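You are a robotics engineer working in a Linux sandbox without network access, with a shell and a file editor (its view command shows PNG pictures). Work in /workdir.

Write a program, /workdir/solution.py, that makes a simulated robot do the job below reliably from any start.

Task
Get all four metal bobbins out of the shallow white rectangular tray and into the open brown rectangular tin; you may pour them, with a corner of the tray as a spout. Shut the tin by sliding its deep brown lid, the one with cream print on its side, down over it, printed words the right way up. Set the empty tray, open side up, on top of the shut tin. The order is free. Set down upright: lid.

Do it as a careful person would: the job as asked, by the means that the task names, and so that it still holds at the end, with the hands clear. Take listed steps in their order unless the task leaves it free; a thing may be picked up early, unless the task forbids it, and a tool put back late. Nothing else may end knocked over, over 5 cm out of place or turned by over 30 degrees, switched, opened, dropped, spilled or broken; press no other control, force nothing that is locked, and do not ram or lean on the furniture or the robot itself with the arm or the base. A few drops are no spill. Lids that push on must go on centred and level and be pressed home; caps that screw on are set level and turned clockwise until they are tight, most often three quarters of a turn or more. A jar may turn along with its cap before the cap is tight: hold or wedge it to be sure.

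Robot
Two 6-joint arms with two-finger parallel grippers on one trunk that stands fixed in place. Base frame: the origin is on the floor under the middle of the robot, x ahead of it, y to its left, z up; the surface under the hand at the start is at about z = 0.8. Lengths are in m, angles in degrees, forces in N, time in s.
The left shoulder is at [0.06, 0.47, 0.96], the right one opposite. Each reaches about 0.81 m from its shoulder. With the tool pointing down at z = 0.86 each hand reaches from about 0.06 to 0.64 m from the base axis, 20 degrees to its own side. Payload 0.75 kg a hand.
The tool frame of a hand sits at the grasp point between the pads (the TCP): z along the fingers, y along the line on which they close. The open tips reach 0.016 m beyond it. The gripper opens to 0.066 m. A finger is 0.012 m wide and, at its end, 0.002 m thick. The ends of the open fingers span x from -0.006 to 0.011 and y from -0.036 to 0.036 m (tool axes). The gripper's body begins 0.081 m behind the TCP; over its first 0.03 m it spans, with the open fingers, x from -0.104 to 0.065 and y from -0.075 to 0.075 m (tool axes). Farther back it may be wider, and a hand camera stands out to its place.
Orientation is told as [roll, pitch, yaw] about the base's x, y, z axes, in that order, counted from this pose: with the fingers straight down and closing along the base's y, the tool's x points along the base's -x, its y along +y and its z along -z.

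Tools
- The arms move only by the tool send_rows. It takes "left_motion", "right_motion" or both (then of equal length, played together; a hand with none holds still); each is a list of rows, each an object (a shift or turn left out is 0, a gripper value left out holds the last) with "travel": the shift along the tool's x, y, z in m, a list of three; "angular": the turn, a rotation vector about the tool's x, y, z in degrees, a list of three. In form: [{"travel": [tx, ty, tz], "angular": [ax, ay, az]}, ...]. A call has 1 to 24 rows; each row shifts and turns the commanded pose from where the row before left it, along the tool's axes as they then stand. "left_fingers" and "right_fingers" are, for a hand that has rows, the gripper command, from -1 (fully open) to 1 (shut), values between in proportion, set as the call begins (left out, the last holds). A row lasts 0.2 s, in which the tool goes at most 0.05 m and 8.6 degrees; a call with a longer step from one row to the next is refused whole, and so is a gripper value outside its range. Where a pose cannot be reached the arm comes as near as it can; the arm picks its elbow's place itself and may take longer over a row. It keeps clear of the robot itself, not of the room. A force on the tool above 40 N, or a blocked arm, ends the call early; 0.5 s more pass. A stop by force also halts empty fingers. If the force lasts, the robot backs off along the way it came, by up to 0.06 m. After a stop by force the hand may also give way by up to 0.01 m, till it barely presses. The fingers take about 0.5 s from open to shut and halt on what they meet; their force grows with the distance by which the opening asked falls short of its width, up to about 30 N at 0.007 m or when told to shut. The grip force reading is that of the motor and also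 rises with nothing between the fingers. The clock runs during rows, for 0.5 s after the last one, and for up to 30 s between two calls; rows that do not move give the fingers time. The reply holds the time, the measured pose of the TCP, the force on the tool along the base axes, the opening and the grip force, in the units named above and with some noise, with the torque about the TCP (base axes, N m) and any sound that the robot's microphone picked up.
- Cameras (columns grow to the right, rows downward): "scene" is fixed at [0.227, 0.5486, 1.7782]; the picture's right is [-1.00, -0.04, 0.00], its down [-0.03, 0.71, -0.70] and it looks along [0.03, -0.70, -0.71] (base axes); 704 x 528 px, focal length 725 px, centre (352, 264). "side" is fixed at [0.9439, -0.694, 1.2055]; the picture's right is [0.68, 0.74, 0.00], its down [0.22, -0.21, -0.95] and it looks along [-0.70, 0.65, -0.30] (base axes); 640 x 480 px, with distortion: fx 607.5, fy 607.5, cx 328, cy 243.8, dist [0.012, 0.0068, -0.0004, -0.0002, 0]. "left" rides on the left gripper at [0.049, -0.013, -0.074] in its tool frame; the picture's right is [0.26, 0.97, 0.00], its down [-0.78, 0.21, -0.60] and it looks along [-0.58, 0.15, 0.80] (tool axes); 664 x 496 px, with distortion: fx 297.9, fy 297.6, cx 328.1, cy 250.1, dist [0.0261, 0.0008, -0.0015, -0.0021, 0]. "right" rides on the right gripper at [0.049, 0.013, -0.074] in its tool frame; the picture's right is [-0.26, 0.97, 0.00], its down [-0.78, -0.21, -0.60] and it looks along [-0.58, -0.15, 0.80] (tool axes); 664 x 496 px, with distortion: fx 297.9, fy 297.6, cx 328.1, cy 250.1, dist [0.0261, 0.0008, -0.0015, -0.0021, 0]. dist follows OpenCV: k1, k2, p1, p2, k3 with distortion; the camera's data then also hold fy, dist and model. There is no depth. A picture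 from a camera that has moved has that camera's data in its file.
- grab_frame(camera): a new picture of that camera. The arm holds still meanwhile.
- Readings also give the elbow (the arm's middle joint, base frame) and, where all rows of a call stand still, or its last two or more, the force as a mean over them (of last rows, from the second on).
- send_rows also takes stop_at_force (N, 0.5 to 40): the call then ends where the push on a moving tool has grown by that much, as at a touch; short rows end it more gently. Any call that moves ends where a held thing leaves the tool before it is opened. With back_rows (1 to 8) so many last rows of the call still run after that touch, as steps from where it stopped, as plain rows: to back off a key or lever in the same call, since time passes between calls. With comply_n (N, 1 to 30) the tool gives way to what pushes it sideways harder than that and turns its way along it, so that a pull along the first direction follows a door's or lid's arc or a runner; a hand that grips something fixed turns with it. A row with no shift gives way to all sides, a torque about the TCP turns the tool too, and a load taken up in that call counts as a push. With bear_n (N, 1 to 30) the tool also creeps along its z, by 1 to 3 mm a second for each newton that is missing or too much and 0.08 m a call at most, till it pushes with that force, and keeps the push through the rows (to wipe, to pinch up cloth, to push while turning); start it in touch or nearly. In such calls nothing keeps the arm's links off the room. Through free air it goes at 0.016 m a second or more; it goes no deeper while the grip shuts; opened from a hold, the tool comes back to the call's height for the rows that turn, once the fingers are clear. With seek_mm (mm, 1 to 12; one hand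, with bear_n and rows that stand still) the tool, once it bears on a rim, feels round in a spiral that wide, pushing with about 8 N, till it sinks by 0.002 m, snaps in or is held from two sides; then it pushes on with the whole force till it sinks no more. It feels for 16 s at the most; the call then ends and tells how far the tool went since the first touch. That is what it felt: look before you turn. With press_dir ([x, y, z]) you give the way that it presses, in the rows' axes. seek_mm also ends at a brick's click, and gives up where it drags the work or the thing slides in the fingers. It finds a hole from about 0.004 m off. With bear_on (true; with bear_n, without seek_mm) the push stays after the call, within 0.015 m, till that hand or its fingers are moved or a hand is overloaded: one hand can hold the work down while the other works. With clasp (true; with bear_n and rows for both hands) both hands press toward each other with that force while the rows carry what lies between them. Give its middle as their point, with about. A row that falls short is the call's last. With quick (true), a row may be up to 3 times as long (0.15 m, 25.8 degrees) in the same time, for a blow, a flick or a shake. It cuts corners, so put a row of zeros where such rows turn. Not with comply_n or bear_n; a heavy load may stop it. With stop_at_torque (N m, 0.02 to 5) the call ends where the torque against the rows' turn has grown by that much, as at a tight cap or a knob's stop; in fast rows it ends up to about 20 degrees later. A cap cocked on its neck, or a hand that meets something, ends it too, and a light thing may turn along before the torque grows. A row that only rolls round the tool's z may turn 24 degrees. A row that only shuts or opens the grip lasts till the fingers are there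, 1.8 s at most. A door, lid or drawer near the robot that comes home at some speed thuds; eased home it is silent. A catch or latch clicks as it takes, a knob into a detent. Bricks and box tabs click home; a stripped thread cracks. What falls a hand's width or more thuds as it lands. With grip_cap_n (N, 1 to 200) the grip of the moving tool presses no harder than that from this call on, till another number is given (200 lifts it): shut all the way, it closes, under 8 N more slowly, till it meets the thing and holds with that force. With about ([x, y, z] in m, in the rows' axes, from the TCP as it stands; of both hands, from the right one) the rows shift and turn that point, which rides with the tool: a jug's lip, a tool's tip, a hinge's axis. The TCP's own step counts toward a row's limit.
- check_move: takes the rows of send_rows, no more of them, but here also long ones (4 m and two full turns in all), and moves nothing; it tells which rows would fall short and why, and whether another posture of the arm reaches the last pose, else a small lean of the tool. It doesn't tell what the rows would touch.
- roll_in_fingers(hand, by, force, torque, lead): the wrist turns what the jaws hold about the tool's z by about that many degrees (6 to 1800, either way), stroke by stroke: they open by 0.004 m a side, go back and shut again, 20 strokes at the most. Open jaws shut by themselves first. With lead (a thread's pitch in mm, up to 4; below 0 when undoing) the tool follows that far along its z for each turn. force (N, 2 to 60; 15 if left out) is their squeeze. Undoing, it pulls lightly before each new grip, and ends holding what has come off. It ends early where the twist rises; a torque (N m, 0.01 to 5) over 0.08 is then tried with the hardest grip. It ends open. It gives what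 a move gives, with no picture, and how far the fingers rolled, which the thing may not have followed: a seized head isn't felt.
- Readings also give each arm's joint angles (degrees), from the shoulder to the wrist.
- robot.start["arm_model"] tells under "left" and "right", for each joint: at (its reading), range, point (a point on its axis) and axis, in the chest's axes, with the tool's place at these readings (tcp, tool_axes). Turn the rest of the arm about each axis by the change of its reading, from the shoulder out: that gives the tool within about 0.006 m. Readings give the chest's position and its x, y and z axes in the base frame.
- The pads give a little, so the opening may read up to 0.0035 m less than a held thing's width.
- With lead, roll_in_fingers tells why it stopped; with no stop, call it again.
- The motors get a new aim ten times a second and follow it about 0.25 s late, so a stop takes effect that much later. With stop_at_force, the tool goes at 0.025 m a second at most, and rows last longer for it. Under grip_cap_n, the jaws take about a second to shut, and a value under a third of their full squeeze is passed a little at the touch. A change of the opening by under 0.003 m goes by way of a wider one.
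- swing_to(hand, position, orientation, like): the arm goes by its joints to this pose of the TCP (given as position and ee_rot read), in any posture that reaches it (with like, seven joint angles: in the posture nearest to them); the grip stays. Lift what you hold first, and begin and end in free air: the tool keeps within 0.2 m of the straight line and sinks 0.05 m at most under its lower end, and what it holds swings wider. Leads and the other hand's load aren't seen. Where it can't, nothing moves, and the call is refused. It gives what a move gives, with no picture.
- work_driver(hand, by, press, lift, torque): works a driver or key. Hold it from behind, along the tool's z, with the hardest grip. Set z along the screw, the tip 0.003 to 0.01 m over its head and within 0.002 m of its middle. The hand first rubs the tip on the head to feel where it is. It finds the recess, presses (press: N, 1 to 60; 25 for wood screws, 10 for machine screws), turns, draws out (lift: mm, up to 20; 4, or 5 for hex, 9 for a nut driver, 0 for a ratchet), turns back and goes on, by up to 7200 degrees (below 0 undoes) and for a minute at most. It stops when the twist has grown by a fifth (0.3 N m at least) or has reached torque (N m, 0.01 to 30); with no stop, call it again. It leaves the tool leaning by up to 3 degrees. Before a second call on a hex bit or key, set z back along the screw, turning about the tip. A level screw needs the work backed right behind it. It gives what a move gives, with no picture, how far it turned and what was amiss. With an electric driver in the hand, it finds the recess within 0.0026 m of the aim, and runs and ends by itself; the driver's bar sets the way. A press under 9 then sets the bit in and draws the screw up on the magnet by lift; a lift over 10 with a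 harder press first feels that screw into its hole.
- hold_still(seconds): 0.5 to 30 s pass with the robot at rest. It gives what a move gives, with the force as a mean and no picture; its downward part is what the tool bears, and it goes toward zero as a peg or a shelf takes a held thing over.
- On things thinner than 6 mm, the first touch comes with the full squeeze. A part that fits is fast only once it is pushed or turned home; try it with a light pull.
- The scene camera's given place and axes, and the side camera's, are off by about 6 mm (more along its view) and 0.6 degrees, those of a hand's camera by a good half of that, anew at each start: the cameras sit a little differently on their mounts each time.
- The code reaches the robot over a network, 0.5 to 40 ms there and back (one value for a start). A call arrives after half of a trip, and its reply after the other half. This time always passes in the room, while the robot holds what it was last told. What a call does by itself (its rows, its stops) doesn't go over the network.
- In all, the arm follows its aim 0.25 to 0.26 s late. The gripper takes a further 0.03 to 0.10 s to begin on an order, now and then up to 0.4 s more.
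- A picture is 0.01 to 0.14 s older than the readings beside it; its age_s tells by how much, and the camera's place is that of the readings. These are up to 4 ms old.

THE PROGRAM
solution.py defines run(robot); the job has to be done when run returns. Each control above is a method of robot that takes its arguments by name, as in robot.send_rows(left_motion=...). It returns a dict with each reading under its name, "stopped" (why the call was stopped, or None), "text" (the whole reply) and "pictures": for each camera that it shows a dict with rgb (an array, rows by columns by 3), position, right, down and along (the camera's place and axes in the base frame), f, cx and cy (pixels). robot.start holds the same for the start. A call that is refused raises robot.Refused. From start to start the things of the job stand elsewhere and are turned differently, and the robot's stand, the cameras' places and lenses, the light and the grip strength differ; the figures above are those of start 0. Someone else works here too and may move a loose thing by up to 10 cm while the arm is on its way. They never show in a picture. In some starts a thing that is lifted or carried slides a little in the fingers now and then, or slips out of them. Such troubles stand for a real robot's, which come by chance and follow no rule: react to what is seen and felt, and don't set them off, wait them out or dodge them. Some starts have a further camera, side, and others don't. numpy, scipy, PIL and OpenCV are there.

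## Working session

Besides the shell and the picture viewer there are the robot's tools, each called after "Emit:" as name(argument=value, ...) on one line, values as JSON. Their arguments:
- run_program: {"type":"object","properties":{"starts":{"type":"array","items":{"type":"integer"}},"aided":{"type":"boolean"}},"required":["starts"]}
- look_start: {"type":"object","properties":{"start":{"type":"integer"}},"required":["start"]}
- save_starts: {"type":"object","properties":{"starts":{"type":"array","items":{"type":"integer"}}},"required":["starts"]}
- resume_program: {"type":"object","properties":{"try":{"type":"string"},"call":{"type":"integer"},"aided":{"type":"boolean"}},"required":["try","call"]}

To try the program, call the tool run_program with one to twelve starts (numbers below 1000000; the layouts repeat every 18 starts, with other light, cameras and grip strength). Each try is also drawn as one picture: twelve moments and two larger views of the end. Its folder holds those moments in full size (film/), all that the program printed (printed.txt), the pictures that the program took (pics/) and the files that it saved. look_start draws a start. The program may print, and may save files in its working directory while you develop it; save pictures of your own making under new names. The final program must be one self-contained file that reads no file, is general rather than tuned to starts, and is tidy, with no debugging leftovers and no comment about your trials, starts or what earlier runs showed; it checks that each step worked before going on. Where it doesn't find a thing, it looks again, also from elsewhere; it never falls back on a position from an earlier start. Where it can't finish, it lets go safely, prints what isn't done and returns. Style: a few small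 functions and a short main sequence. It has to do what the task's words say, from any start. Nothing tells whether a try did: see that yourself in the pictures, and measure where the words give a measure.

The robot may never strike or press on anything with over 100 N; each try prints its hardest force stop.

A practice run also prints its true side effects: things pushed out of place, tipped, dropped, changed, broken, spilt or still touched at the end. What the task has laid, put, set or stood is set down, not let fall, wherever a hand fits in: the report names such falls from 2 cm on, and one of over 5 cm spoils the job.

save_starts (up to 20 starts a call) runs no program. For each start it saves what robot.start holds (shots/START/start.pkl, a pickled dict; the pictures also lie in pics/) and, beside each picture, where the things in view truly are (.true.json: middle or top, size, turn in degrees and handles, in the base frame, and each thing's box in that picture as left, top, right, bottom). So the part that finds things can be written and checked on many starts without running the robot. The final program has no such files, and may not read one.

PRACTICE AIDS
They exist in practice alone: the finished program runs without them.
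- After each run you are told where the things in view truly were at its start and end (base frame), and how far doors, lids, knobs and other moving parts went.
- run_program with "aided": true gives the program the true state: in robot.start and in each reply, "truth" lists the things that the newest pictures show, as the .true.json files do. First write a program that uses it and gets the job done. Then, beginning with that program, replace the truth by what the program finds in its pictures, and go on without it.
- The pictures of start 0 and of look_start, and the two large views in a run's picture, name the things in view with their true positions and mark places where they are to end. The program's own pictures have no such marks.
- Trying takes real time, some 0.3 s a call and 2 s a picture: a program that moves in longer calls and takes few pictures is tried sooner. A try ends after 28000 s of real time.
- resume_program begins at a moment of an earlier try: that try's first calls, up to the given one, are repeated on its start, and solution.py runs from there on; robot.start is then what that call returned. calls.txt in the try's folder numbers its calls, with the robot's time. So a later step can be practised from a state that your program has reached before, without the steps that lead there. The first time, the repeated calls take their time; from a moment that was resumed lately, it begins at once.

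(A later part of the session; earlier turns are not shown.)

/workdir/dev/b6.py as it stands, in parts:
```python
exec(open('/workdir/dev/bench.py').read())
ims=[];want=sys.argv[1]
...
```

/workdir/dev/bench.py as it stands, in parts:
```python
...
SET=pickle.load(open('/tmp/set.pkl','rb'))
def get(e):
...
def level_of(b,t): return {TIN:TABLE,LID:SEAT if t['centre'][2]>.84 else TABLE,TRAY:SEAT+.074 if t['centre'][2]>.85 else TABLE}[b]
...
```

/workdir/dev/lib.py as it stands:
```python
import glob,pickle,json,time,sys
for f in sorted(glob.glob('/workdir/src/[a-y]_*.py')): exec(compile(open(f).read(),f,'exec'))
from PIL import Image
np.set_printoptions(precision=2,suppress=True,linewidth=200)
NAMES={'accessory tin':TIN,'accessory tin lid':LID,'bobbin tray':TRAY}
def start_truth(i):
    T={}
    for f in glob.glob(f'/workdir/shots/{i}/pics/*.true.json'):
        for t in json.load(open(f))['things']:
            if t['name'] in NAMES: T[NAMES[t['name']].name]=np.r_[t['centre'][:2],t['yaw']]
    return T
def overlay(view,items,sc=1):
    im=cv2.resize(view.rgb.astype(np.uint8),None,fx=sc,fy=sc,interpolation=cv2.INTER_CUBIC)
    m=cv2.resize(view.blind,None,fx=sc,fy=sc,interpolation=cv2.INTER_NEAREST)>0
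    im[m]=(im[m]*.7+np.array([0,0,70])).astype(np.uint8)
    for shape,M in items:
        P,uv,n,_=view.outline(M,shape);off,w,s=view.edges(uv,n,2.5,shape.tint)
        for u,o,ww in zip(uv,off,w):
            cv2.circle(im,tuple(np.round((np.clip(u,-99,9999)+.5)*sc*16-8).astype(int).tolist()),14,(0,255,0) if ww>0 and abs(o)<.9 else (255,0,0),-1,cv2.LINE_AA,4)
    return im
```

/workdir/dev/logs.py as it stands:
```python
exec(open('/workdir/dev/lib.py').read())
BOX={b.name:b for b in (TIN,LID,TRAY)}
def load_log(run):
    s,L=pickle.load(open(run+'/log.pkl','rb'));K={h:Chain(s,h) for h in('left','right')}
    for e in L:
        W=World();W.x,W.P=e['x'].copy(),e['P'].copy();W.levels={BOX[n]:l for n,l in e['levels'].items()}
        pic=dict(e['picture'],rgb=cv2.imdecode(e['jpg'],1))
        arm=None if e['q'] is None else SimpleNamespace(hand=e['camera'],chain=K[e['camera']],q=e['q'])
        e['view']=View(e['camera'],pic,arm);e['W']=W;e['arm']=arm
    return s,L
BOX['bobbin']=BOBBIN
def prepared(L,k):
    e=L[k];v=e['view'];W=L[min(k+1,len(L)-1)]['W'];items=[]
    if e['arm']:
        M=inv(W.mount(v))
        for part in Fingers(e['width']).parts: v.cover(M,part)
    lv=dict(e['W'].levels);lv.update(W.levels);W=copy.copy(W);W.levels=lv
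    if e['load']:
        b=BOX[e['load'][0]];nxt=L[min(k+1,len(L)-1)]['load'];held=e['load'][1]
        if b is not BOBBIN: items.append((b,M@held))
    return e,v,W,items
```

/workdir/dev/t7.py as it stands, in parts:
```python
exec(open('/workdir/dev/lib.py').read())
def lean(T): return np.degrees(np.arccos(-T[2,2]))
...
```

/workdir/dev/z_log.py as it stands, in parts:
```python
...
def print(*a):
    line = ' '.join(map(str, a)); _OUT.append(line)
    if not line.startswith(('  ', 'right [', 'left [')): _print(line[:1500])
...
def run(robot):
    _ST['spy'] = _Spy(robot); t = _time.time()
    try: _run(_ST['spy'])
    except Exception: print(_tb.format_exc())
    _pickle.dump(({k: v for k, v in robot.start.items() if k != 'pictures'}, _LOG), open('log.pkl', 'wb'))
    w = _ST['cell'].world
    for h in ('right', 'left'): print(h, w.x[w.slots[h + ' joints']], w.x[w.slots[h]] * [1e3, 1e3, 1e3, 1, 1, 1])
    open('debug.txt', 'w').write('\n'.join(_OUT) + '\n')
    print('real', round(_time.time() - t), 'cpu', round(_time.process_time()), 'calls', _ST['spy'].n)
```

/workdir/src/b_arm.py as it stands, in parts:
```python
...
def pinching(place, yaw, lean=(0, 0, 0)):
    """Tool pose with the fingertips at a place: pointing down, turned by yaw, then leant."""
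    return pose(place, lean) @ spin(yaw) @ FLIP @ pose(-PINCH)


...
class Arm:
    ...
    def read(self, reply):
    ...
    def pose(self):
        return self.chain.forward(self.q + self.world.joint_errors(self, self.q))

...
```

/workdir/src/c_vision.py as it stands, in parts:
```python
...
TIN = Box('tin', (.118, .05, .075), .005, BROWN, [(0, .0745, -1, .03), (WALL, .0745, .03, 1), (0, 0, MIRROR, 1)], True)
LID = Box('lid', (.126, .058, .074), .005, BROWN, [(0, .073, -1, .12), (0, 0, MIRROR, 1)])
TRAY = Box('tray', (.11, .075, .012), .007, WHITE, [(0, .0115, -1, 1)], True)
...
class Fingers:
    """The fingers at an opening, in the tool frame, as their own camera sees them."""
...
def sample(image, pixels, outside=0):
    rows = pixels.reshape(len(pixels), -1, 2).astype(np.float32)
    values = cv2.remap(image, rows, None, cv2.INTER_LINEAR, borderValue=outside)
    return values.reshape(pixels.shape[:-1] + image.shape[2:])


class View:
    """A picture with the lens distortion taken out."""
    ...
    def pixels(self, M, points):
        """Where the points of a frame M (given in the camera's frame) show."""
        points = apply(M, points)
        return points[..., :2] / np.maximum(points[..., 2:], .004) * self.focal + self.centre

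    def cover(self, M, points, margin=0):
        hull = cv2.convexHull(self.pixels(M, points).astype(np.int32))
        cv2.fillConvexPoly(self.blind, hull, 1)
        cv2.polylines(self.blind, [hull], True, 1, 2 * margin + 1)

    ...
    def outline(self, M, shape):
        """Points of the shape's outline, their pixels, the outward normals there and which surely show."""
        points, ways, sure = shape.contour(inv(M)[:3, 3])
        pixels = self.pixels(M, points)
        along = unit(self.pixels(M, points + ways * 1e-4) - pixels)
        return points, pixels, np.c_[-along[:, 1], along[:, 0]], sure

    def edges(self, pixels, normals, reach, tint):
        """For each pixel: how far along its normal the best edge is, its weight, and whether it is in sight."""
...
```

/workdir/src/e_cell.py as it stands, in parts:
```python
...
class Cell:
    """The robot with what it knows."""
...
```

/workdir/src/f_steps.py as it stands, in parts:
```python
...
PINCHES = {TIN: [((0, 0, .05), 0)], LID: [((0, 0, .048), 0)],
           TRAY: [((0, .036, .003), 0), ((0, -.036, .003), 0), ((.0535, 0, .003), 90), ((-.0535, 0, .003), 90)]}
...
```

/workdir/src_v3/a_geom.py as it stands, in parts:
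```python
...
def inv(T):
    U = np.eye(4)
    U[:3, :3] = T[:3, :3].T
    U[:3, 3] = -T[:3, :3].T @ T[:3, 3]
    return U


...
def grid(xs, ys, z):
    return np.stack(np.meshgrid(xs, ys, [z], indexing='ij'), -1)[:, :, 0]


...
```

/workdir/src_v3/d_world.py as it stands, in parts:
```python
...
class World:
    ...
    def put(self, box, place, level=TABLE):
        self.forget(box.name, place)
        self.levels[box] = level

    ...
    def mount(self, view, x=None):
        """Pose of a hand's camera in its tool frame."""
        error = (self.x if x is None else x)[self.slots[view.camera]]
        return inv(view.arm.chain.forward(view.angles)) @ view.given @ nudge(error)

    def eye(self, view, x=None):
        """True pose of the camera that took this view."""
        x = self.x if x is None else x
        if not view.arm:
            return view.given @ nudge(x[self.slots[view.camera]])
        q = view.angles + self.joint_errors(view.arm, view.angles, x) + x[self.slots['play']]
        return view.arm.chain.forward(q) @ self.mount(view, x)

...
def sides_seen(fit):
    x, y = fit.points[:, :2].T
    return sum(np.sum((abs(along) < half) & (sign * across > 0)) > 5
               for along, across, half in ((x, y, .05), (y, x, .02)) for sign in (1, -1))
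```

View /workdir/runs/014_start129/film.png

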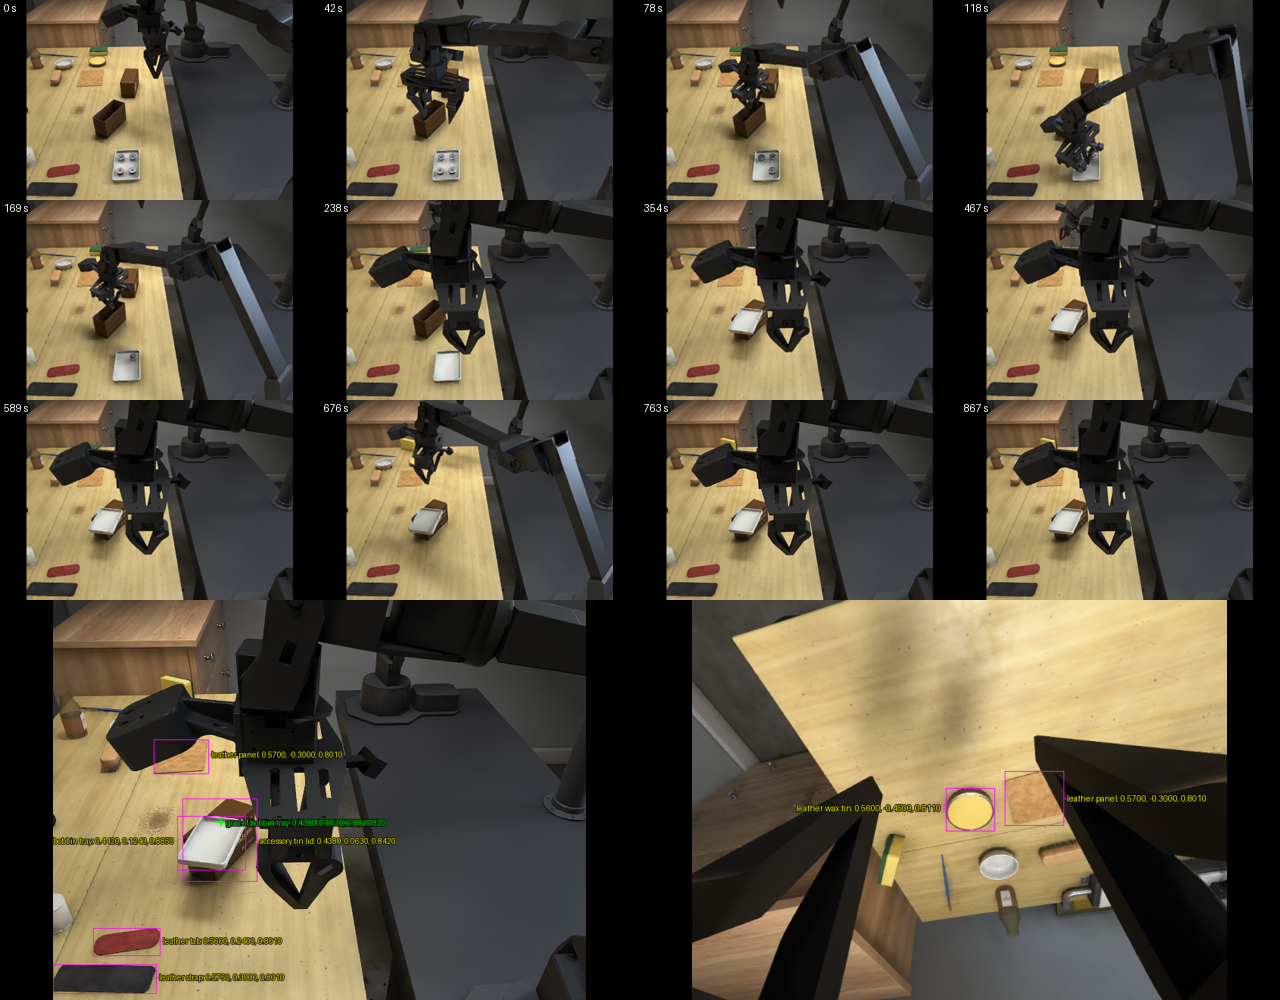

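```bash
cd /workdir; grep -n "slipped out\|left the tool" -B7 -A3 runs/014_start114/debug.txt | cut -c1-200; echo; grep -n "^stopped in row" -B8 -A3 runs/011_start110/printed.txt | cut -c1-250; echo; grep -n "^stopped in row" -B6 runs/014_start129/debug.txt | cut -c1-200; sed -n '224,232p' runs/014_start129/calls.txt | cut -c1-200; grep -l "left the tool\|slipped out" runs/*/printed.txt
```

```text
157-      g194 z 0.840 err [1.1 0.7 1.1] [ 0.1 -0.1 -0.2] F 3.9 w 0.022 
158-      g195 z 0.828 err [ 0.7 -1.4 -0.7] [ 0.3 -0.1 -0.2] F 2.7 w 0.022 
159-      g196 z 0.818 err [ 0.1 -1.4  2.3] [-0.2  0.1  0.2] F 6.3 w 0.0219 
160-   grip 197 right 0 -> 0.002 force 33.7
161-      g198 z 0.826 err [-0.6 -1.  -1.9] [-0.6  0.3  0. ] F -4.8 w 0.002 rel [107.8 275.5 -32. ] dyaw 47.0 tilt 1 0 base [0.414, -0.226, 0.842] est-true [-1.6 -2.8  2.1]
162-      g199 z 0.838 err [ -2.   -4.1 -12.6] [-1.5  0.7 -0. ] F -7.3 w 0.002 rel [105.1 273.9 -31. ] dyaw 47.0 tilt 2 0 base [0.414, -0.226, 0.842] est-true [-2.  -2.8  2.5]
163-      g200 z 0.855 err [-1.2 -0.4  2.2] [-0.2  0.1  0.2] F -8.1 w 0.0019 rel [108.5 276.2  -2. ] dyaw 47.0 tilt 1 0 base [0.414, -0.226, 0.842] est-true [-2.2 -3.2  5.3]
164:the tray has slipped out
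165-   grip 203 right 0.0121 -> 0.0119 force 0.0
166-   spot 205 right tray False share 0.00 at 0.490 -0.295 42.7 moved 0.0 true err [7.1 0.5] 11.7
167-   spot 207 right tray True share 1.00 at 0.483 -0.296 31.2 moved 7.5 true err [-0.4  0.3] 0.2

135-      g180 z 0.884 err [ 1.9 -2.7  5.7] [ 0.3 -0.5 -0.2] F 2.8 w 0.0657 
136-      g181 z 0.872 err [ 1.7  1.7 -0.3] [ 0.  -0.7  0.2] F 3.4 w 0.0657 
137-      g182 z 0.863 err [-2.4  2.2 -1.9] [ 0.3  0.6 -0. ] F 4.1 w 0.0657 
138-      g183 z 0.863 err [ 0.7  1.2 -1.7] [ 0.2  0.5 -0.1] F -0.6 w 0.0657 
139-   grip 184 right 0 -> 0.0572 force 32.3
140-      g185 z 0.867 err [-1.5 -0.6 -2.7] [-0.3  0.5  0.4] F -5.6 w 0.058 rel [-222.4 -218.7    0. ] dyaw -23.0 tilt 0 0 base [0.298, 0.047, 0.837] est-true [5.9 1.3 1.5]
141-      g186 z 0.879 err [ -2.9  -2.  -10.4] [-0.7  1.1  0.3] F -9.0 w 0.0572 rel [-223.3 -218.5    4. ] dyaw -23.0 tilt 1 0 base [0.298, 0.047, 0.837] est-true [4.9 1.1 1.8]
142-   !! stopped 187 stopped in row 4 (right hand): the held thing left the tool; the commanded pose is now the measured one :: time: 302.5 | left_position: [0.3345, 0.4311, 1.1052] | left_ee_rot: [3.1, -1.0, 1.2] | left_ft_force: [1.2, -0.5, 0.9] |
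143:stopped in row 4 (right hand): the held thing left the tool; the commanded pose is now the measured one
144-   grip 188 right 0.012 -> 0.012 force 0.0
145-      g189 z 0.909 err [-1.7 -1.  -6.1] [-0.2  0.5  0.1] F -5.8 w 0.012 
146-      g190 z 0.921 err [-1.5 -0.6 -6.4] [-0.3  0.7 -0. ] F -7.7 w 0.012 

187-      g223 z 0.818 err [0.9 0.8 1.6] [-0.1 -0.3  0.4] F 9.9 w 0.0215 
188-   grip 224 left 0 -> 0.002 force 32.5
189-      g225 z 0.826 err [-2.2  1.8 -5.9] [ 0.5  0.7 -0.1] F -10.7 w 0.002 rel [-118.2 -146.9  -35. ] dyaw 32.0 tilt 0 0 base [0.439, 0.063, 0.842] est-true [5.1 1.9 1.2]
190-      g226 z 0.838 err [-0.   1.4 -0.1] [-0.1 -0.1 -0.1] F -10.7 w 0.002 rel [-119.3 -145.2  -18. ] dyaw 32.0 tilt 1 0 base [0.439, 0.063, 0.842] est-true [5.3 1.5 1.9]
191-      g227 z 0.855 err [ 0.4  0.2 -0.1] [-0.  -0.1 -0.1] F -11.3 w 0.002 rel [-118.9 -143.8   -1. ] dyaw 32.0 tilt 1 0 base [0.439, 0.063, 0.842] est-true [4.7 1.3 2. ]
192-   !! stopped 229 stopped in row 13 (left hand): the held thing left the tool; the commanded pose is now the measured one :: time: 333.8 | left_position: [0.4584, 0.0761, 0.9997] | left_ee_rot: [1
193:stopped in row 13 (left hand): the held thing left the tool; the commanded pose is now the measured one
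224 325.9 s send_rows
225 327.0 s send_rows
226 328.1 s send_rows
227 329.2 s send_rows
228 330.3 s send_rows
229 333.8 s send_rows
230 335.7 s send_rows
231 341.7 s send_rows
232 342.4 s send_rows
runs/008_start3/printed.txt
runs/011_start110/printed.txt
runs/014_start114/printed.txt
runs/014_start129/printed.txt
```

```bash
cd /workdir; for d in runs/014_start1{27,29,39,40}; do echo == $d; grep -n "^the fingers missed" -B5 -A6 $d/debug.txt | cut -c1-150 | head -14; done; grep -h "   load" runs/014*/debug.txt | cut -c1-90 | awk '{$1="";print}' | head -60
```

```text
== runs/014_start127
90-      g112 z 0.858 err [-1.  -0.2 -0.4] [ 0.1 -0.   0. ] F 5.3 w 0.0331 
91-      g113 z 0.844 err [-1.  -0.3  0.2] [ 0.2  0.1 -0.3] F 6.2 w 0.0331 
92-      g114 z 0.832 err [ 0.9 -0.1 -0.9] [-0.3  0.   0.2] F 6.3 w 0.0331 
93-      g115 z 0.822 err [ 1.3  0.2 -0.6] [-0.1 -0.1  0.1] F 6.2 w 0.0331 
94-   grip 116 left 0 -> 0.0 force 16.9
95:the fingers missed the bobbin
96-   grip 117 left 0.012 -> 0.012 force 0.2
97-      g118 z 0.827 err [-2.1  2.5 -5. ] [0.8 0.4 0.1] F -9.8 w 0.012 
98-      g119 z 0.839 err [0.3 0.3 0.2] [-0.   0.   0.1] F -8.9 w 0.012 
99-      g120 z 0.856 err [-0.1  1.5 -1.1] [-0.1 -0.3 -0.1] F -9.6 w 0.012 
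100-   spot 123 left tray True share 1.00 at 0.279 0.158 -90.2 moved 1.3 true err [-0.3  1.8] -0.2
101-   bobbins 123 [-0.3  2.3]
== runs/014_start129
42-      g52 z 0.858 err [ 0.9 -0.4 -0.4] [-0.1  0.2 -0.1] F 5.6 w 0.0329 
43-      g53 z 0.844 err [-0.3  0.4  0.3] [-0.1  0.2 -0.2] F 6.8 w 0.0329 
44-      g54 z 0.832 err [0.1 0.  0.5] [-0.1 -0.1  0.3] F 6.3 w 0.0329 
45-      g55 z 0.822 err [-0.4  0.2 -1.3] [ 0.2  0.2 -0.6] F 4.9 w 0.0329 
46-   grip 56 left 0 -> 0.0001 force 25.6
47:the fingers missed the bobbin
48-   grip 57 left 0.0121 -> 0.0121 force 0.1
49-      g58 z 0.826 err [-2.9  1.3 -5.8] [ 0.4  0.7 -0. ] F -10.3 w 0.0121 
50-      g59 z 0.838 err [-0.9  0.8  0.5] [-0.1 -0.2 -0. ] F -10.1 w 0.0121 
51-      g60 z 0.855 err [ 0.7 -1.2  0.3] [-0.1  0.   0. ] F -10.6 w 0.0121 
52-   spot 63 left tray True share 1.00 at 0.384 0.238 -89.9 moved 0.9 true err [3.7 2.2] 0.1
53-   bobbins 63 [4.2 2.2] [4.2 2.2] [3.7 2.7]
--
233-      g297 z 0.836 err [ 0.2  4.4 -2.2] [1.1 0.2 0.1] F 7.8 w 0.0212 
== runs/014_start139
157-      g194 z 0.854 err [ 0.6 -0.4 -2.7] [-0.2  0.4 -0.1] F 5.2 w 0.0213 
158-      g195 z 0.840 err [ 0.4 -3.5 -4.9] [-0.5  0.1 -0.1] F 4.8 w 0.0213 
159-      g196 z 0.828 err [ 1.  -1.5 -1.6] [-0.3 -0.1 -0. ] F 5.8 w 0.0213 
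160-      g197 z 0.818 err [-0.5  0.9 -0.9] [-0.2 -0.2 -0. ] F 6.0 w 0.0213 
161-   grip 198 right 0 -> 0.0 force 25.6
162:the fingers missed the tray
163-   grip 199 right 0.012 -> 0.0123 force 0.1
164-      g200 z 0.822 err [-0.6 -0.6 -2. ] [-0.5  0.3 -0. ] F -3.9 w 0.0123 
165-      g201 z 0.834 err [ -3.1  -3.8 -10.9] [-1.3  1.  -0. ] F -6.4 w 0.0123 
166-      g202 z 0.851 err [-0.5  0.3  0. ] [-0.1  0.2 -0. ] F -8.4 w 0.0123 
167-   spot 205 right tray True share 0.96 at 0.494 0.009 -90.3 moved 82.1 true err [ 3.8 -0.7] -0.3
168-the tray has been moved
== runs/014_start140
90-      g112 z 0.858 err [-1.  -1.3  0.4] [-0.1  0.  -0.1] F 6.8 w 0.0328 
91-      g113 z 0.844 err [-0.6  0.3 -0.1] [0.  0.1 0.1] F 6.0 w 0.0328 
92-      g114 z 0.832 err [0.  0.1 0.5] [0.1 0.  0. ] F 6.1 w 0.0328 
93-      g115 z 0.822 err [0.2 0.4 0.3] [ 0.1 -0.   0.1] F 6.3 w 0.0328 
94-   grip 116 left 0 -> 0.0 force 25.7
95:the fingers missed the bobbin
96-   grip 117 left 0.012 -> 0.0118 force 0.0
97-      g118 z 0.827 err [-0.1  2.7 -3.5] [ 0.6 -0.  -0. ] F -9.9 w 0.0118 
98-      g119 z 0.839 err [-0.4  1.5 -1.2] [ 0.2 -0.1 -0.1] F -10.3 w 0.0118 
99-      g120 z 0.856 err [-0.6 -0.6  0.5] [ 0.   0.2 -0.2] F -11.0 w 0.0118 
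100-   spot 123 left tray True share 1.00 at 0.248 0.162 -90.0 moved 1.0 true err [-7.9 -1.5] -0.0
101-   bobbins 123 [-8.4 -1.5]
 153 lid change [-0.03 -0.53 1.09 0.03 0.17 0.06] rel [ 5.8 -124.3 138. ] dy
 155 lid change [ 0.01 -0.04 -0.07 0.01 0.18 0. ] rel [ 19.5 29.7 131. ] dyaw
 223 tray change [-0.03 -0.34 -9.55 -2.33 0.49 -0.06] rel [ 9.1 103.6 131. ] dyaw
 225 tray change [ 0.17 0.39 -1.15 0.69 -0.22 -0.14] rel [ -0. 1.4 105. ] dyaw
 231 tray change [-0.09 -0.09 0.44 -0.15 0.22 0.01] rel [ 0. 0. 44.] dyaw 0.0 t
 154 lid change [ 0.65 0.75 1.03 -0.04 -0.11 0.13] rel [ -6. 125. 134.] dyaw 0.0
 156 lid change [-0.1 -0.23 -0.17 0.01 0.04 0.12] rel [-18. -26. 123.] dyaw -1.
 205 tray change [ 1.15 -0.44 -2.82 1.53 -0.54 -0.12] rel [ -6.8 104.9 136. ] dyaw
 207 tray change [ 0.43 -0.22 -0.15 0.58 -0.07 -0. ] rel [ 1. 2. 92.] dyaw 0.0 t
 213 tray change [-0.01 0.17 1.12 -0.17 0.01 0.02] rel [-0. 1. 44.] dyaw 0.0 t
 154 lid change [-0.44 0.4 -0.54 -0.02 0.22 -0.23] rel [ -5.5 124.8 135. ] dyaw
 156 lid change [-0.11 0.25 0.3 -0.01 0.07 -0.1 ] rel [-17.5 -27.5 125. ] dyaw
 204 tray change [-0.39 0. -1.59 0.3 0.3 -0.18] rel [-11.7 105.6 143. ] dyaw
 206 tray change [-0.44 -0.18 -0.58 0.47 0.02 0.05] rel [ 0.7 1.2 96. ] dyaw 0.
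 212 tray change [ 0.27 -0.06 0.92 0.13 0.06 0.13] rel [ 0.7 1.2 43. ] dyaw 0.
 176 lid change [-0.2 -0.06 0.51 -0.01 -0.39 0.26] rel [ -35.1 -120.2 139. ] dy
 178 lid change [-0.35 -0.09 -0.12 -0.01 0.01 0.03] rel [-17. 28.3 124. ] dyaw
 230 tray change [ 1.54 -0.16 -1.28 1.05 0.09 -0.01] rel [ 8.4 -64.3 177. ] dyaw
 232 tray change [-0.69 -0.4 -3.03 1.36 0.86 0.1 ] rel [ 3.8 -2.3 104. ] dyaw
 238 tray change [ 0.01 0.11 1.9 -0.5 -0.05 -0.2 ] rel [-1.7 -1.1 45. ] dyaw 0.
 176 lid change [0. 0. 0. 0. 0. 0.] rel [ -50.9 -125.1 129. ] dyaw 0.0 tilt 1 0 ba
 178 lid change [-0.05 0.39 -0.14 -0.03 0.41 0.15] rel [-20.9 -31.2 122. ] dyaw
 164 lid change [-1.16 0.65 0.95 -0.05 0.25 0.07] rel [ -9. 126.4 137. ] dyaw
 166 lid change [-0.08 0.04 -0.1 -0.03 0.03 0.01] rel [ 17.6 32.5 119. ] dyaw
 214 tray change [-1.32 0.05 -4.82 -1.47 0.64 -0.69] rel [ 34.1 105. 133. ] dyaw
 216 tray change [ 0.22 0.2 -2.43 -0.31 0.51 -0.13] rel [ 4.6 2. 94. ] dyaw 0.
 222 tray change [-2.03 -0. 0.6 0.14 -0.1 0.12] rel [ 1. 1.7 44. ] dyaw 1.
 153 lid change [-0.33 -0.31 0.07 0. 0.22 0.02] rel [ 7.2 -124.3 133. ] dy
 155 lid change [-0.48 0.02 -3.05 0. 0. -0.1 ] rel [ 19.6 26.9 126. ] dyaw
 203 tray change [ 0.89 0.11 -1.53 -0.59 0.18 0.01] rel [ 7.9 -104.4 143. ] d
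 205 tray change [-0.72 0.29 -0.66 -1.94 0.36 -0.17] rel [-4.1 -3. 93. ] dyaw 0.
 211 tray change [-3.9 0.1 0.16 0.04 -0.03 0.07] rel [-4.9 -0.9 44. ] dyaw 1.
 162 lid change [-0.65 0.65 1.47 -0.04 -0.21 0.13] rel [ 29.6 120.4 140. ] dyaw
 164 lid change [ 0.07 0.08 -3.68 -0.02 0.34 0.02] rel [ 18.1 -26.4 117. ] dyaw
 216 tray change [-2.19 0.15 -4.73 -1.78 0.61 -0.64] rel [ 30.6 104.7 127. ] dyaw
 218 tray change [-0.02 0.12 -0.31 -0.16 0.3 0.11] rel [-3.8 1.9 89. ] dyaw 0.
 224 tray change [-0.13 0.09 0.8 0.65 -0.12 0.32] rel [-2.5 1.2 45. ] dyaw 0.
 159 lid change [-0.02 0.75 -1.38 0.03 -0.51 0.23] rel [-104.7 -77.8 130. ] dy
 161 lid change [ 0.57 -0.05 0.14 -0.02 0.23 -0.08] rel [-19.5 26.7 124. ] dyaw
 215 tray change [-0.1 -1.9 -3.62 -1.04 -0.27 0.05] rel [-87.3 18.5 176. ] dyaw
 217 tray change [-0.01 0.41 -0.37 0.23 -0.02 -0.01] rel [ 1. 0. 104.] dyaw 0.
 223 tray change [0.05 0.32 1.68 0.44 0.07 0. ] rel [ 1. -1. 44.] dyaw 0.0 tilt 1
 159 lid change [ 0.45 0.61 1.31 -0.05 -0.16 -0.13] rel [ 13.8 125.4 138. ] dyaw
 161 lid change [-1.59 -0.12 -6.04 0. 0.67 0.01] rel [ 20.2 25.2 117. ] dyaw
 213 tray change [-0.17 0.39 -4.04 -0.47 0.59 -0.09] rel [-106.8 -67.1 141. ] d
 215 tray change [ 0.07 0.43 -0.57 0.43 -0.63 0.21] rel [ 0.3 2. 85. ] dyaw 0.
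 221 tray change [-0.06 0.2 0.06 0.56 0.26 -0.03] rel [-1.3 4.3 43. ] dyaw 0.
 154 lid change [ 0.56 -0.89 -2.91 0.04 0.85 0.11] rel [ -72.6 -103.2 130. ] dy
 156 lid change [ 0.29 0.45 -0.34 -0.01 -0.04 -0.11] rel [ 19.1 29.2 122. ] dyaw
 222 tray change [-0.75 -0.09 -4.15 0.26 -0.85 -0.08] rel [ -27.9 -107.5 133. ] d
 224 tray change [-0.22 0.01 -0.23 0.16 -0.05 -0.07] rel [-1.9 -1.2 93. ] dyaw 1.
 230 tray change [ 2.37 0.01 0.52 -0.29 -0.06 0.09] rel [-1.1 0.9 44. ] dyaw 0.
 176 lid change [-0.8 -0.14 1.86 0. 0.24 -0.24] rel [ 10.5 -127.6 138. ] dy
 178 lid change [ 0.1 0.1 -0.07 -0. 0. -0.07] rel [-15.8 -29.8 125. ] dyaw
 230 tray change [ 0.01 -1.51 -0.75 0.47 0.1 -0.01] rel [-123.5 -7.9 146. ] d
 232 tray change [ 0.05 0.26 -1.47 0.26 0.13 0.01] rel [-2. -2.3 88. ] dyaw 0.
 238 tray change [-0.07 -0.46 1.36 -0.46 -0.02 -0.03] rel [ 1.5 -1.3 43. ] dyaw 0.
```

```bash
cd /workdir; cat > dev/t17.py <<'EOF'
exec(open('/workdir/dev/lib.py').read())
s=pickle.load(open('shots/0/start.pkl','rb'));cell=Cell(SimpleNamespace(start=s))
def vis(arm,load,grip,base,off,width):
    v=copy.copy(V[arm.hand]);v.blind=v.blind.copy();M=inv(cell.world.mount(v));held=inv(grip)
    for part in Fingers(width).parts: v.cover(M,part)
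    v.cover(M@held,load.corners,4)
    B=held.copy();B[:3,3]=np.array(off)-B[:3,2]*base.size[2]
    P,u,n,sure=v.outline(M@B,base);_,_,ins=v.edges(u,n,2.5,base.tint)
    return (ins&sure).sum()/sure.sum(),sides_seen(SimpleNamespace(points=P[ins&sure]))
V={a.hand:View(a.hand,s['pictures'][a.hand],a) for a in cell.arms}
for d in (.125,.08,.06,.05):
  for x in (.012,-.015,-.035):
    for y in (.06,.07,.085):
      r=[]
      for arm in cell.arms:
        for place,yaw in PINCHES[TRAY][::2]:
          for flip in(0,180):
            g=pinching(place,yaw+flip);r.append(vis(arm,TRAY,g,LID,(x,-y*np.sign(inv(g)[1,3]),d),.002))
      print('tray',d,x,y,np.array([a for a,b in r]),[int(b) for a,b in r])
for d in (.125,.1,.085,.07):
  for x in (.012,-.015,-.035):
      print('lid',d,x,[(y,np.round(vis(arm,LID,pinching((0,0,.048),0),TIN,(x,-y*arm.side,d),.057),2).tolist()) for y in (.1,.11,.125) for arm in cell.arms[:1]])
EOF
OMP_NUM_THREADS=1 python3 dev/t17.py; for r in 127 129 140; do python3 - <<EOF
import pickle,numpy as np
s,L=pickle.load(open('runs/014_start$r/log.pkl','rb'))
for e in L:
    if 'bobbins' in e and (100<e['n']<126 if $r!=129 else 40<e['n']<66): print($r,e['n'],[t['centre'] for t in e['things'] if t['name'].endswith(' bobbin') and t['centre'][1]>.1])
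EOF
done
```

```text
tray 0.125 0.012 0.06 [0.61 0.78 0.84 0.97 0.78 0.61 0.95 0.84] [2, 2, 2, 3, 2, 2, 3, 2]
tray 0.125 0.012 0.07 [0.59 0.88 0.89 0.93 0.86 0.59 0.91 0.91] [2, 3, 2, 2, 3, 2, 2, 2]
tray 0.125 0.012 0.085 [0.58 0.98 0.98 0.89 0.98 0.58 0.89 1.  ] [2, 3, 2, 2, 3, 2, 2, 2]
tray 0.125 -0.015 0.06 [0.64 0.6  0.73 0.98 0.6  0.62 0.97 0.73] [1, 1, 2, 3, 1, 1, 3, 2]
tray 0.125 -0.015 0.07 [0.64 0.64 0.8  1.   0.62 0.6  1.   0.8 ] [1, 1, 2, 2, 1, 1, 2, 2]
tray 0.125 -0.015 0.085 [0.6  0.67 0.89 1.   0.67 0.58 1.   0.89] [1, 1, 2, 2, 1, 1, 2, 2]
tray 0.125 -0.035 0.06 [0.58 0.49 0.44 0.76 0.49 0.56 0.75 0.42] [1, 1, 1, 3, 1, 1, 3, 1]
tray 0.125 -0.035 0.07 [0.58 0.51 0.51 0.89 0.51 0.56 0.87 0.49] [1, 1, 2, 2, 1, 1, 2, 2]
tray 0.125 -0.035 0.085 [0.58 0.56 0.6  0.98 0.56 0.56 0.96 0.58] [1, 1, 2, 2, 1, 1, 2, 2]
tray 0.08 0.012 0.06 [0.37 0.63 0.89 0.95 0.61 0.34 0.9  0.89] [1, 1, 2, 3, 1, 1, 3, 2]
tray 0.08 0.012 0.07 [0.36 0.68 0.96 0.91 0.66 0.34 0.91 0.96] [1, 2, 2, 2, 2, 1, 2, 2]
tray 0.08 0.012 0.085 [0.34 0.75 1.   0.78 0.75 0.31 0.69 1.  ] [1, 2, 2, 1, 2, 1, 1, 2]
tray 0.08 -0.015 0.06 [0.49 0.53 0.51 0.73 0.51 0.44 0.69 0.51] [1, 1, 2, 3, 1, 1, 2, 2]
tray 0.08 -0.015 0.07 [0.44 0.53 0.58 0.87 0.51 0.44 0.84 0.56] [1, 1, 2, 2, 1, 1, 2, 2]
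tray 0.08 -0.015 0.085 [0.44 0.51 0.67 0.89 0.51 0.42 0.8  0.64] [1, 1, 2, 2, 1, 1, 2, 2]
tray 0.08 -0.035 0.06 [0.4  0.4  0.22 0.2  0.4  0.4  0.19 0.2 ] [1, 1, 1, 1, 1, 1, 1, 1]
tray 0.08 -0.035 0.07 [0.4  0.4  0.22 0.22 0.4  0.4  0.2  0.2 ] [1, 1, 1, 1, 1, 1, 1, 1]
tray 0.08 -0.035 0.085 [0.4  0.4  0.22 0.22 0.4  0.4  0.2  0.2 ] [1, 1, 1, 1, 1, 1, 1, 1]
tray 0.06 0.012 0.06 [0.29 0.54 0.8  0.68 0.54 0.29 0.64 0.8 ] [1, 1, 2, 2, 1, 1, 2, 2]
tray 0.06 0.012 0.07 [0.29 0.59 0.87 0.81 0.59 0.27 0.76 0.87] [1, 2, 2, 2, 2, 1, 2, 2]
tray 0.06 0.012 0.085 [0.25 0.6  0.91 0.67 0.64 0.25 0.62 0.96] [1, 2, 2, 1, 2, 1, 1, 2]
tray 0.06 -0.015 0.06 [0.38 0.44 0.27 0.2  0.44 0.38 0.2  0.27] [1, 1, 1, 1, 1, 1, 1, 1]
tray 0.06 -0.015 0.07 [0.38 0.44 0.27 0.29 0.44 0.36 0.22 0.27] [1, 1, 1, 1, 1, 1, 1, 1]
tray 0.06 -0.015 0.085 [0.36 0.44 0.27 0.   0.44 0.33 0.   0.27] [1, 1, 1, 0, 1, 1, 0, 1]
tray 0.06 -0.035 0.06 [0.33 0.33 0.16 0.12 0.33 0.33 0.1  0.13] [1, 1, 1, 1, 1, 1, 0, 0]
tray 0.06 -0.035 0.07 [0.33 0.33 0.16 0.17 0.33 0.33 0.13 0.13] [1, 1, 1, 1, 1, 1, 0, 0]
tray 0.06 -0.035 0.085 [0.33 0.33 0.16 0.   0.33 0.33 0.   0.13] [1, 1, 1, 0, 1, 1, 0, 0]
tray 0.05 0.012 0.06 [0.27 0.51 0.76 0.54 0.51 0.27 0.49 0.76] [1, 1, 2, 1, 1, 1, 1, 2]
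tray 0.05 0.012 0.07 [0.25 0.51 0.78 0.71 0.54 0.24 0.71 0.8 ] [1, 1, 2, 2, 2, 1, 2, 2]
tray 0.05 0.012 0.085 [0.24 0.38 0.8  0.62 0.42 0.22 0.6  0.82] [1, 2, 2, 1, 2, 1, 1, 2]
tray 0.05 -0.015 0.06 [0.36 0.42 0.22 0.17 0.4  0.33 0.1  0.22] [1, 1, 1, 1, 1, 1, 1, 1]
tray 0.05 -0.015 0.07 [0.36 0.42 0.22 0.12 0.4  0.31 0.09 0.22] [1, 1, 1, 0, 1, 1, 0, 1]
tray 0.05 -0.015 0.085 [0.31 0.42 0.22 0.   0.4  0.27 0.   0.22] [1, 1, 1, 0, 1, 1, 0, 1]
tray 0.05 -0.035 0.06 [0.31 0.29 0.11 0.08 0.29 0.29 0.08 0.09] [1, 1, 0, 0, 1, 1, 0, 0]
tray 0.05 -0.035 0.07 [0.29 0.29 0.11 0.06 0.29 0.29 0.   0.09] [1, 1, 0, 0, 1, 1, 0, 0]
tray 0.05 -0.035 0.085 [0.31 0.29 0.11 0.   0.29 0.29 0.   0.09] [1, 1, 0, 0, 1, 1, 0, 0]
lid 0.125 0.012 [(0.1, [0.57, 2.0]), (0.11, [0.57, 2.0]), (0.125, [0.42, 2.0])]
lid 0.125 -0.015 [(0.1, [0.59, 1.0]), (0.11, [0.59, 1.0]), (0.125, [0.59, 1.0])]
lid 0.125 -0.035 [(0.1, [0.54, 1.0]), (0.11, [0.56, 1.0]), (0.125, [0.59, 1.0])]
lid 0.1 0.012 [(0.1, [0.42, 1.0]), (0.11, [0.45, 2.0]), (0.125, [0.52, 2.0])]
lid 0.1 -0.015 [(0.1, [0.51, 1.0]), (0.11, [0.54, 1.0]), (0.125, [0.49, 1.0])]
lid 0.1 -0.035 [(0.1, [0.46, 1.0]), (0.11, [0.49, 1.0]), (0.125, [0.49, 1.0])]
lid 0.085 0.012 [(0.1, [0.36, 1.0]), (0.11, [0.3, 1.0]), (0.125, [0.39, 2.0])]
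lid 0.085 -0.015 [(0.1, [0.46, 1.0]), (0.11, [0.44, 1.0]), (0.125, [0.23, 1.0])]
lid 0.085 -0.035 [(0.1, [0.44, 1.0]), (0.11, [0.44, 1.0]), (0.125, [0.34, 1.0])]
lid 0.07 0.012 [(0.1, [0.32, 1.0]), (0.11, [0.2, 1.0]), (0.125, [0.23, 1.0])]
lid 0.07 -0.015 [(0.1, [0.41, 1.0]), (0.11, [0.34, 1.0]), (0.125, [0.2, 1.0])]
lid 0.07 -0.035 [(0.1, [0.39, 1.0]), (0.11, [0.34, 1.0]), (0.125, [0.16, 1.0])]
127 106 [[0.262, 0.13, 0.809]]
127 108 [[0.262, 0.13, 0.809]]
127 123 [[0.29, 0.163, 0.809]]
127 125 [[0.29, 0.163, 0.809]]
129 46 [[0.363, 0.26, 0.809], [0.363, 0.21, 0.809], [0.397, 0.211, 0.809]]
129 48 [[0.363, 0.26, 0.809], [0.363, 0.21, 0.809], [0.397, 0.211, 0.809]]
129 63 [[0.389, 0.246, 0.809], [0.363, 0.21, 0.809], [0.397, 0.211, 0.809]]
129 65 [[0.389, 0.246, 0.809], [0.363, 0.21, 0.809], [0.397, 0.211, 0.809]]
140 106 [[0.239, 0.139, 0.809]]
140 108 [[0.239, 0.139, 0.809]]
140 123 [[0.269, 0.168, 0.809]]
140 125 [[0.269, 0.168, 0.809]]
```

```bash
cd /workdir; cat dev/mkset.py; cat > dev/b7.py <<'EOF'
exec(open('/workdir/dev/bench.py').read())
def col(v,M,b):
    u=v.pixels(M,grid(np.arange(-22,23)*.002,np.arange(-10,11)*.002,b.size[2]));ok=sample(v.blind,u,1)==0
    if ok.mean()<.3: return None
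    c=np.median(sample(v.rgb,u)[ok],0);m=np.percentile(v.rgb[v.blind==0][::50],75,axis=0)
    return np.r_[c,np.log((c[0]+12)/(c[1]+12)),np.log((c[2]+12)/(c[1]+12)),np.log((c.mean()+12)/(m.mean()+12))]
R={TIN:[],LID:[],TRAY:[]}
for e in SET[::3]:
    if e['camera'] not in('left','right'): continue
    v,W,T=get(e)
    for b,t in T.items():
        W.put(b,np.r_[t['centre'][:2],t['yaw']],level_of(b,t));c=col(v,inv(W.eye(v))@W.pose(b),b)
        if c is not None: R[b].append(c)
for b in R: print(b.name,len(R[b]));print(np.percentile(R[b],[0,1,50,99,100],axis=0))
s,L=load_log('runs/014_start129')
for k,e in enumerate(L):
    if e['n'] in(265,271,275,288,308,388):
        e,v,W,_=prepared(L,k);print(e['n'],col(v,inv(W.eye(v))@W.pose(TRAY),TRAY))
EOF
OMP_NUM_THREADS=1 python3 dev/b7.py
```

```text
# collects hand views with truth into one pickle
exec(open('/workdir/dev/logs.py').read())
out=[]
for run in sys.argv[2:]:
    s,L=pickle.load(open(run+'/log.pkl','rb'))
    for k,e in enumerate(L):
        if e['q'] is None or not e['things']: continue
        nxt=L[min(k+1,len(L)-1)]
        e=dict(e,run=run[5:].replace('_start','/'),x1=nxt['x'],levels1=nxt['levels'],held1=nxt['load'],start={k:s[k] for k in('arm_model','chest position','chest axes')})
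        out.append(e)
pickle.dump(out,open(sys.argv[1],'wb'));print(len(out))
tin 91
[[ 16.5    6.99   2.09   0.07  -0.65  -2.07]
 [ 16.62   7.72   2.15   0.07  -0.64  -2.01]
 [ 40.01  26.68  14.1    0.3   -0.36  -1.46]
 [106.52  97.32  84.07   0.47  -0.13  -0.34]
 [108.31  99.37  85.21   0.51  -0.12  -0.34]]
lid 78
[[ 52.16  34.86  17.16  -0.    -0.6   -1.11]
 [ 60.61  39.05  19.35   0.02  -0.58  -1.09]
 [ 99.4   66.36  41.08   0.33  -0.44  -0.73]
 [206.5  203.39 197.02   0.42  -0.04   0.16]
 [240.57 235.21 226.     0.44  -0.03   0.2 ]]
tray 120
[[116.17 114.58  98.94  -0.02  -0.2   -0.23]
 [125.84 116.94 102.45  -0.02  -0.17  -0.13]
 [190.65 188.53 172.36   0.02  -0.05   0.13]
 [254.79 254.81 254.77   0.08  -0.     0.36]
 [254.81 254.85 254.81   0.08   0.     0.39]]
265 [39.59 64.86 44.25 -0.4  -0.31 -1.17]
271 [ 73.14 116.61  82.4   -0.41  -0.31  -0.45]
275 [ 66.31 106.03  74.54  -0.41  -0.31  -0.46]
288 [ 66.39 105.96  74.34  -0.41  -0.31  -0.53]
308 [43.97 71.6  49.39 -0.4  -0.31 -0.8 ]
388 [31.42 52.5  34.72 -0.4  -0.32 -1.1 ]
```

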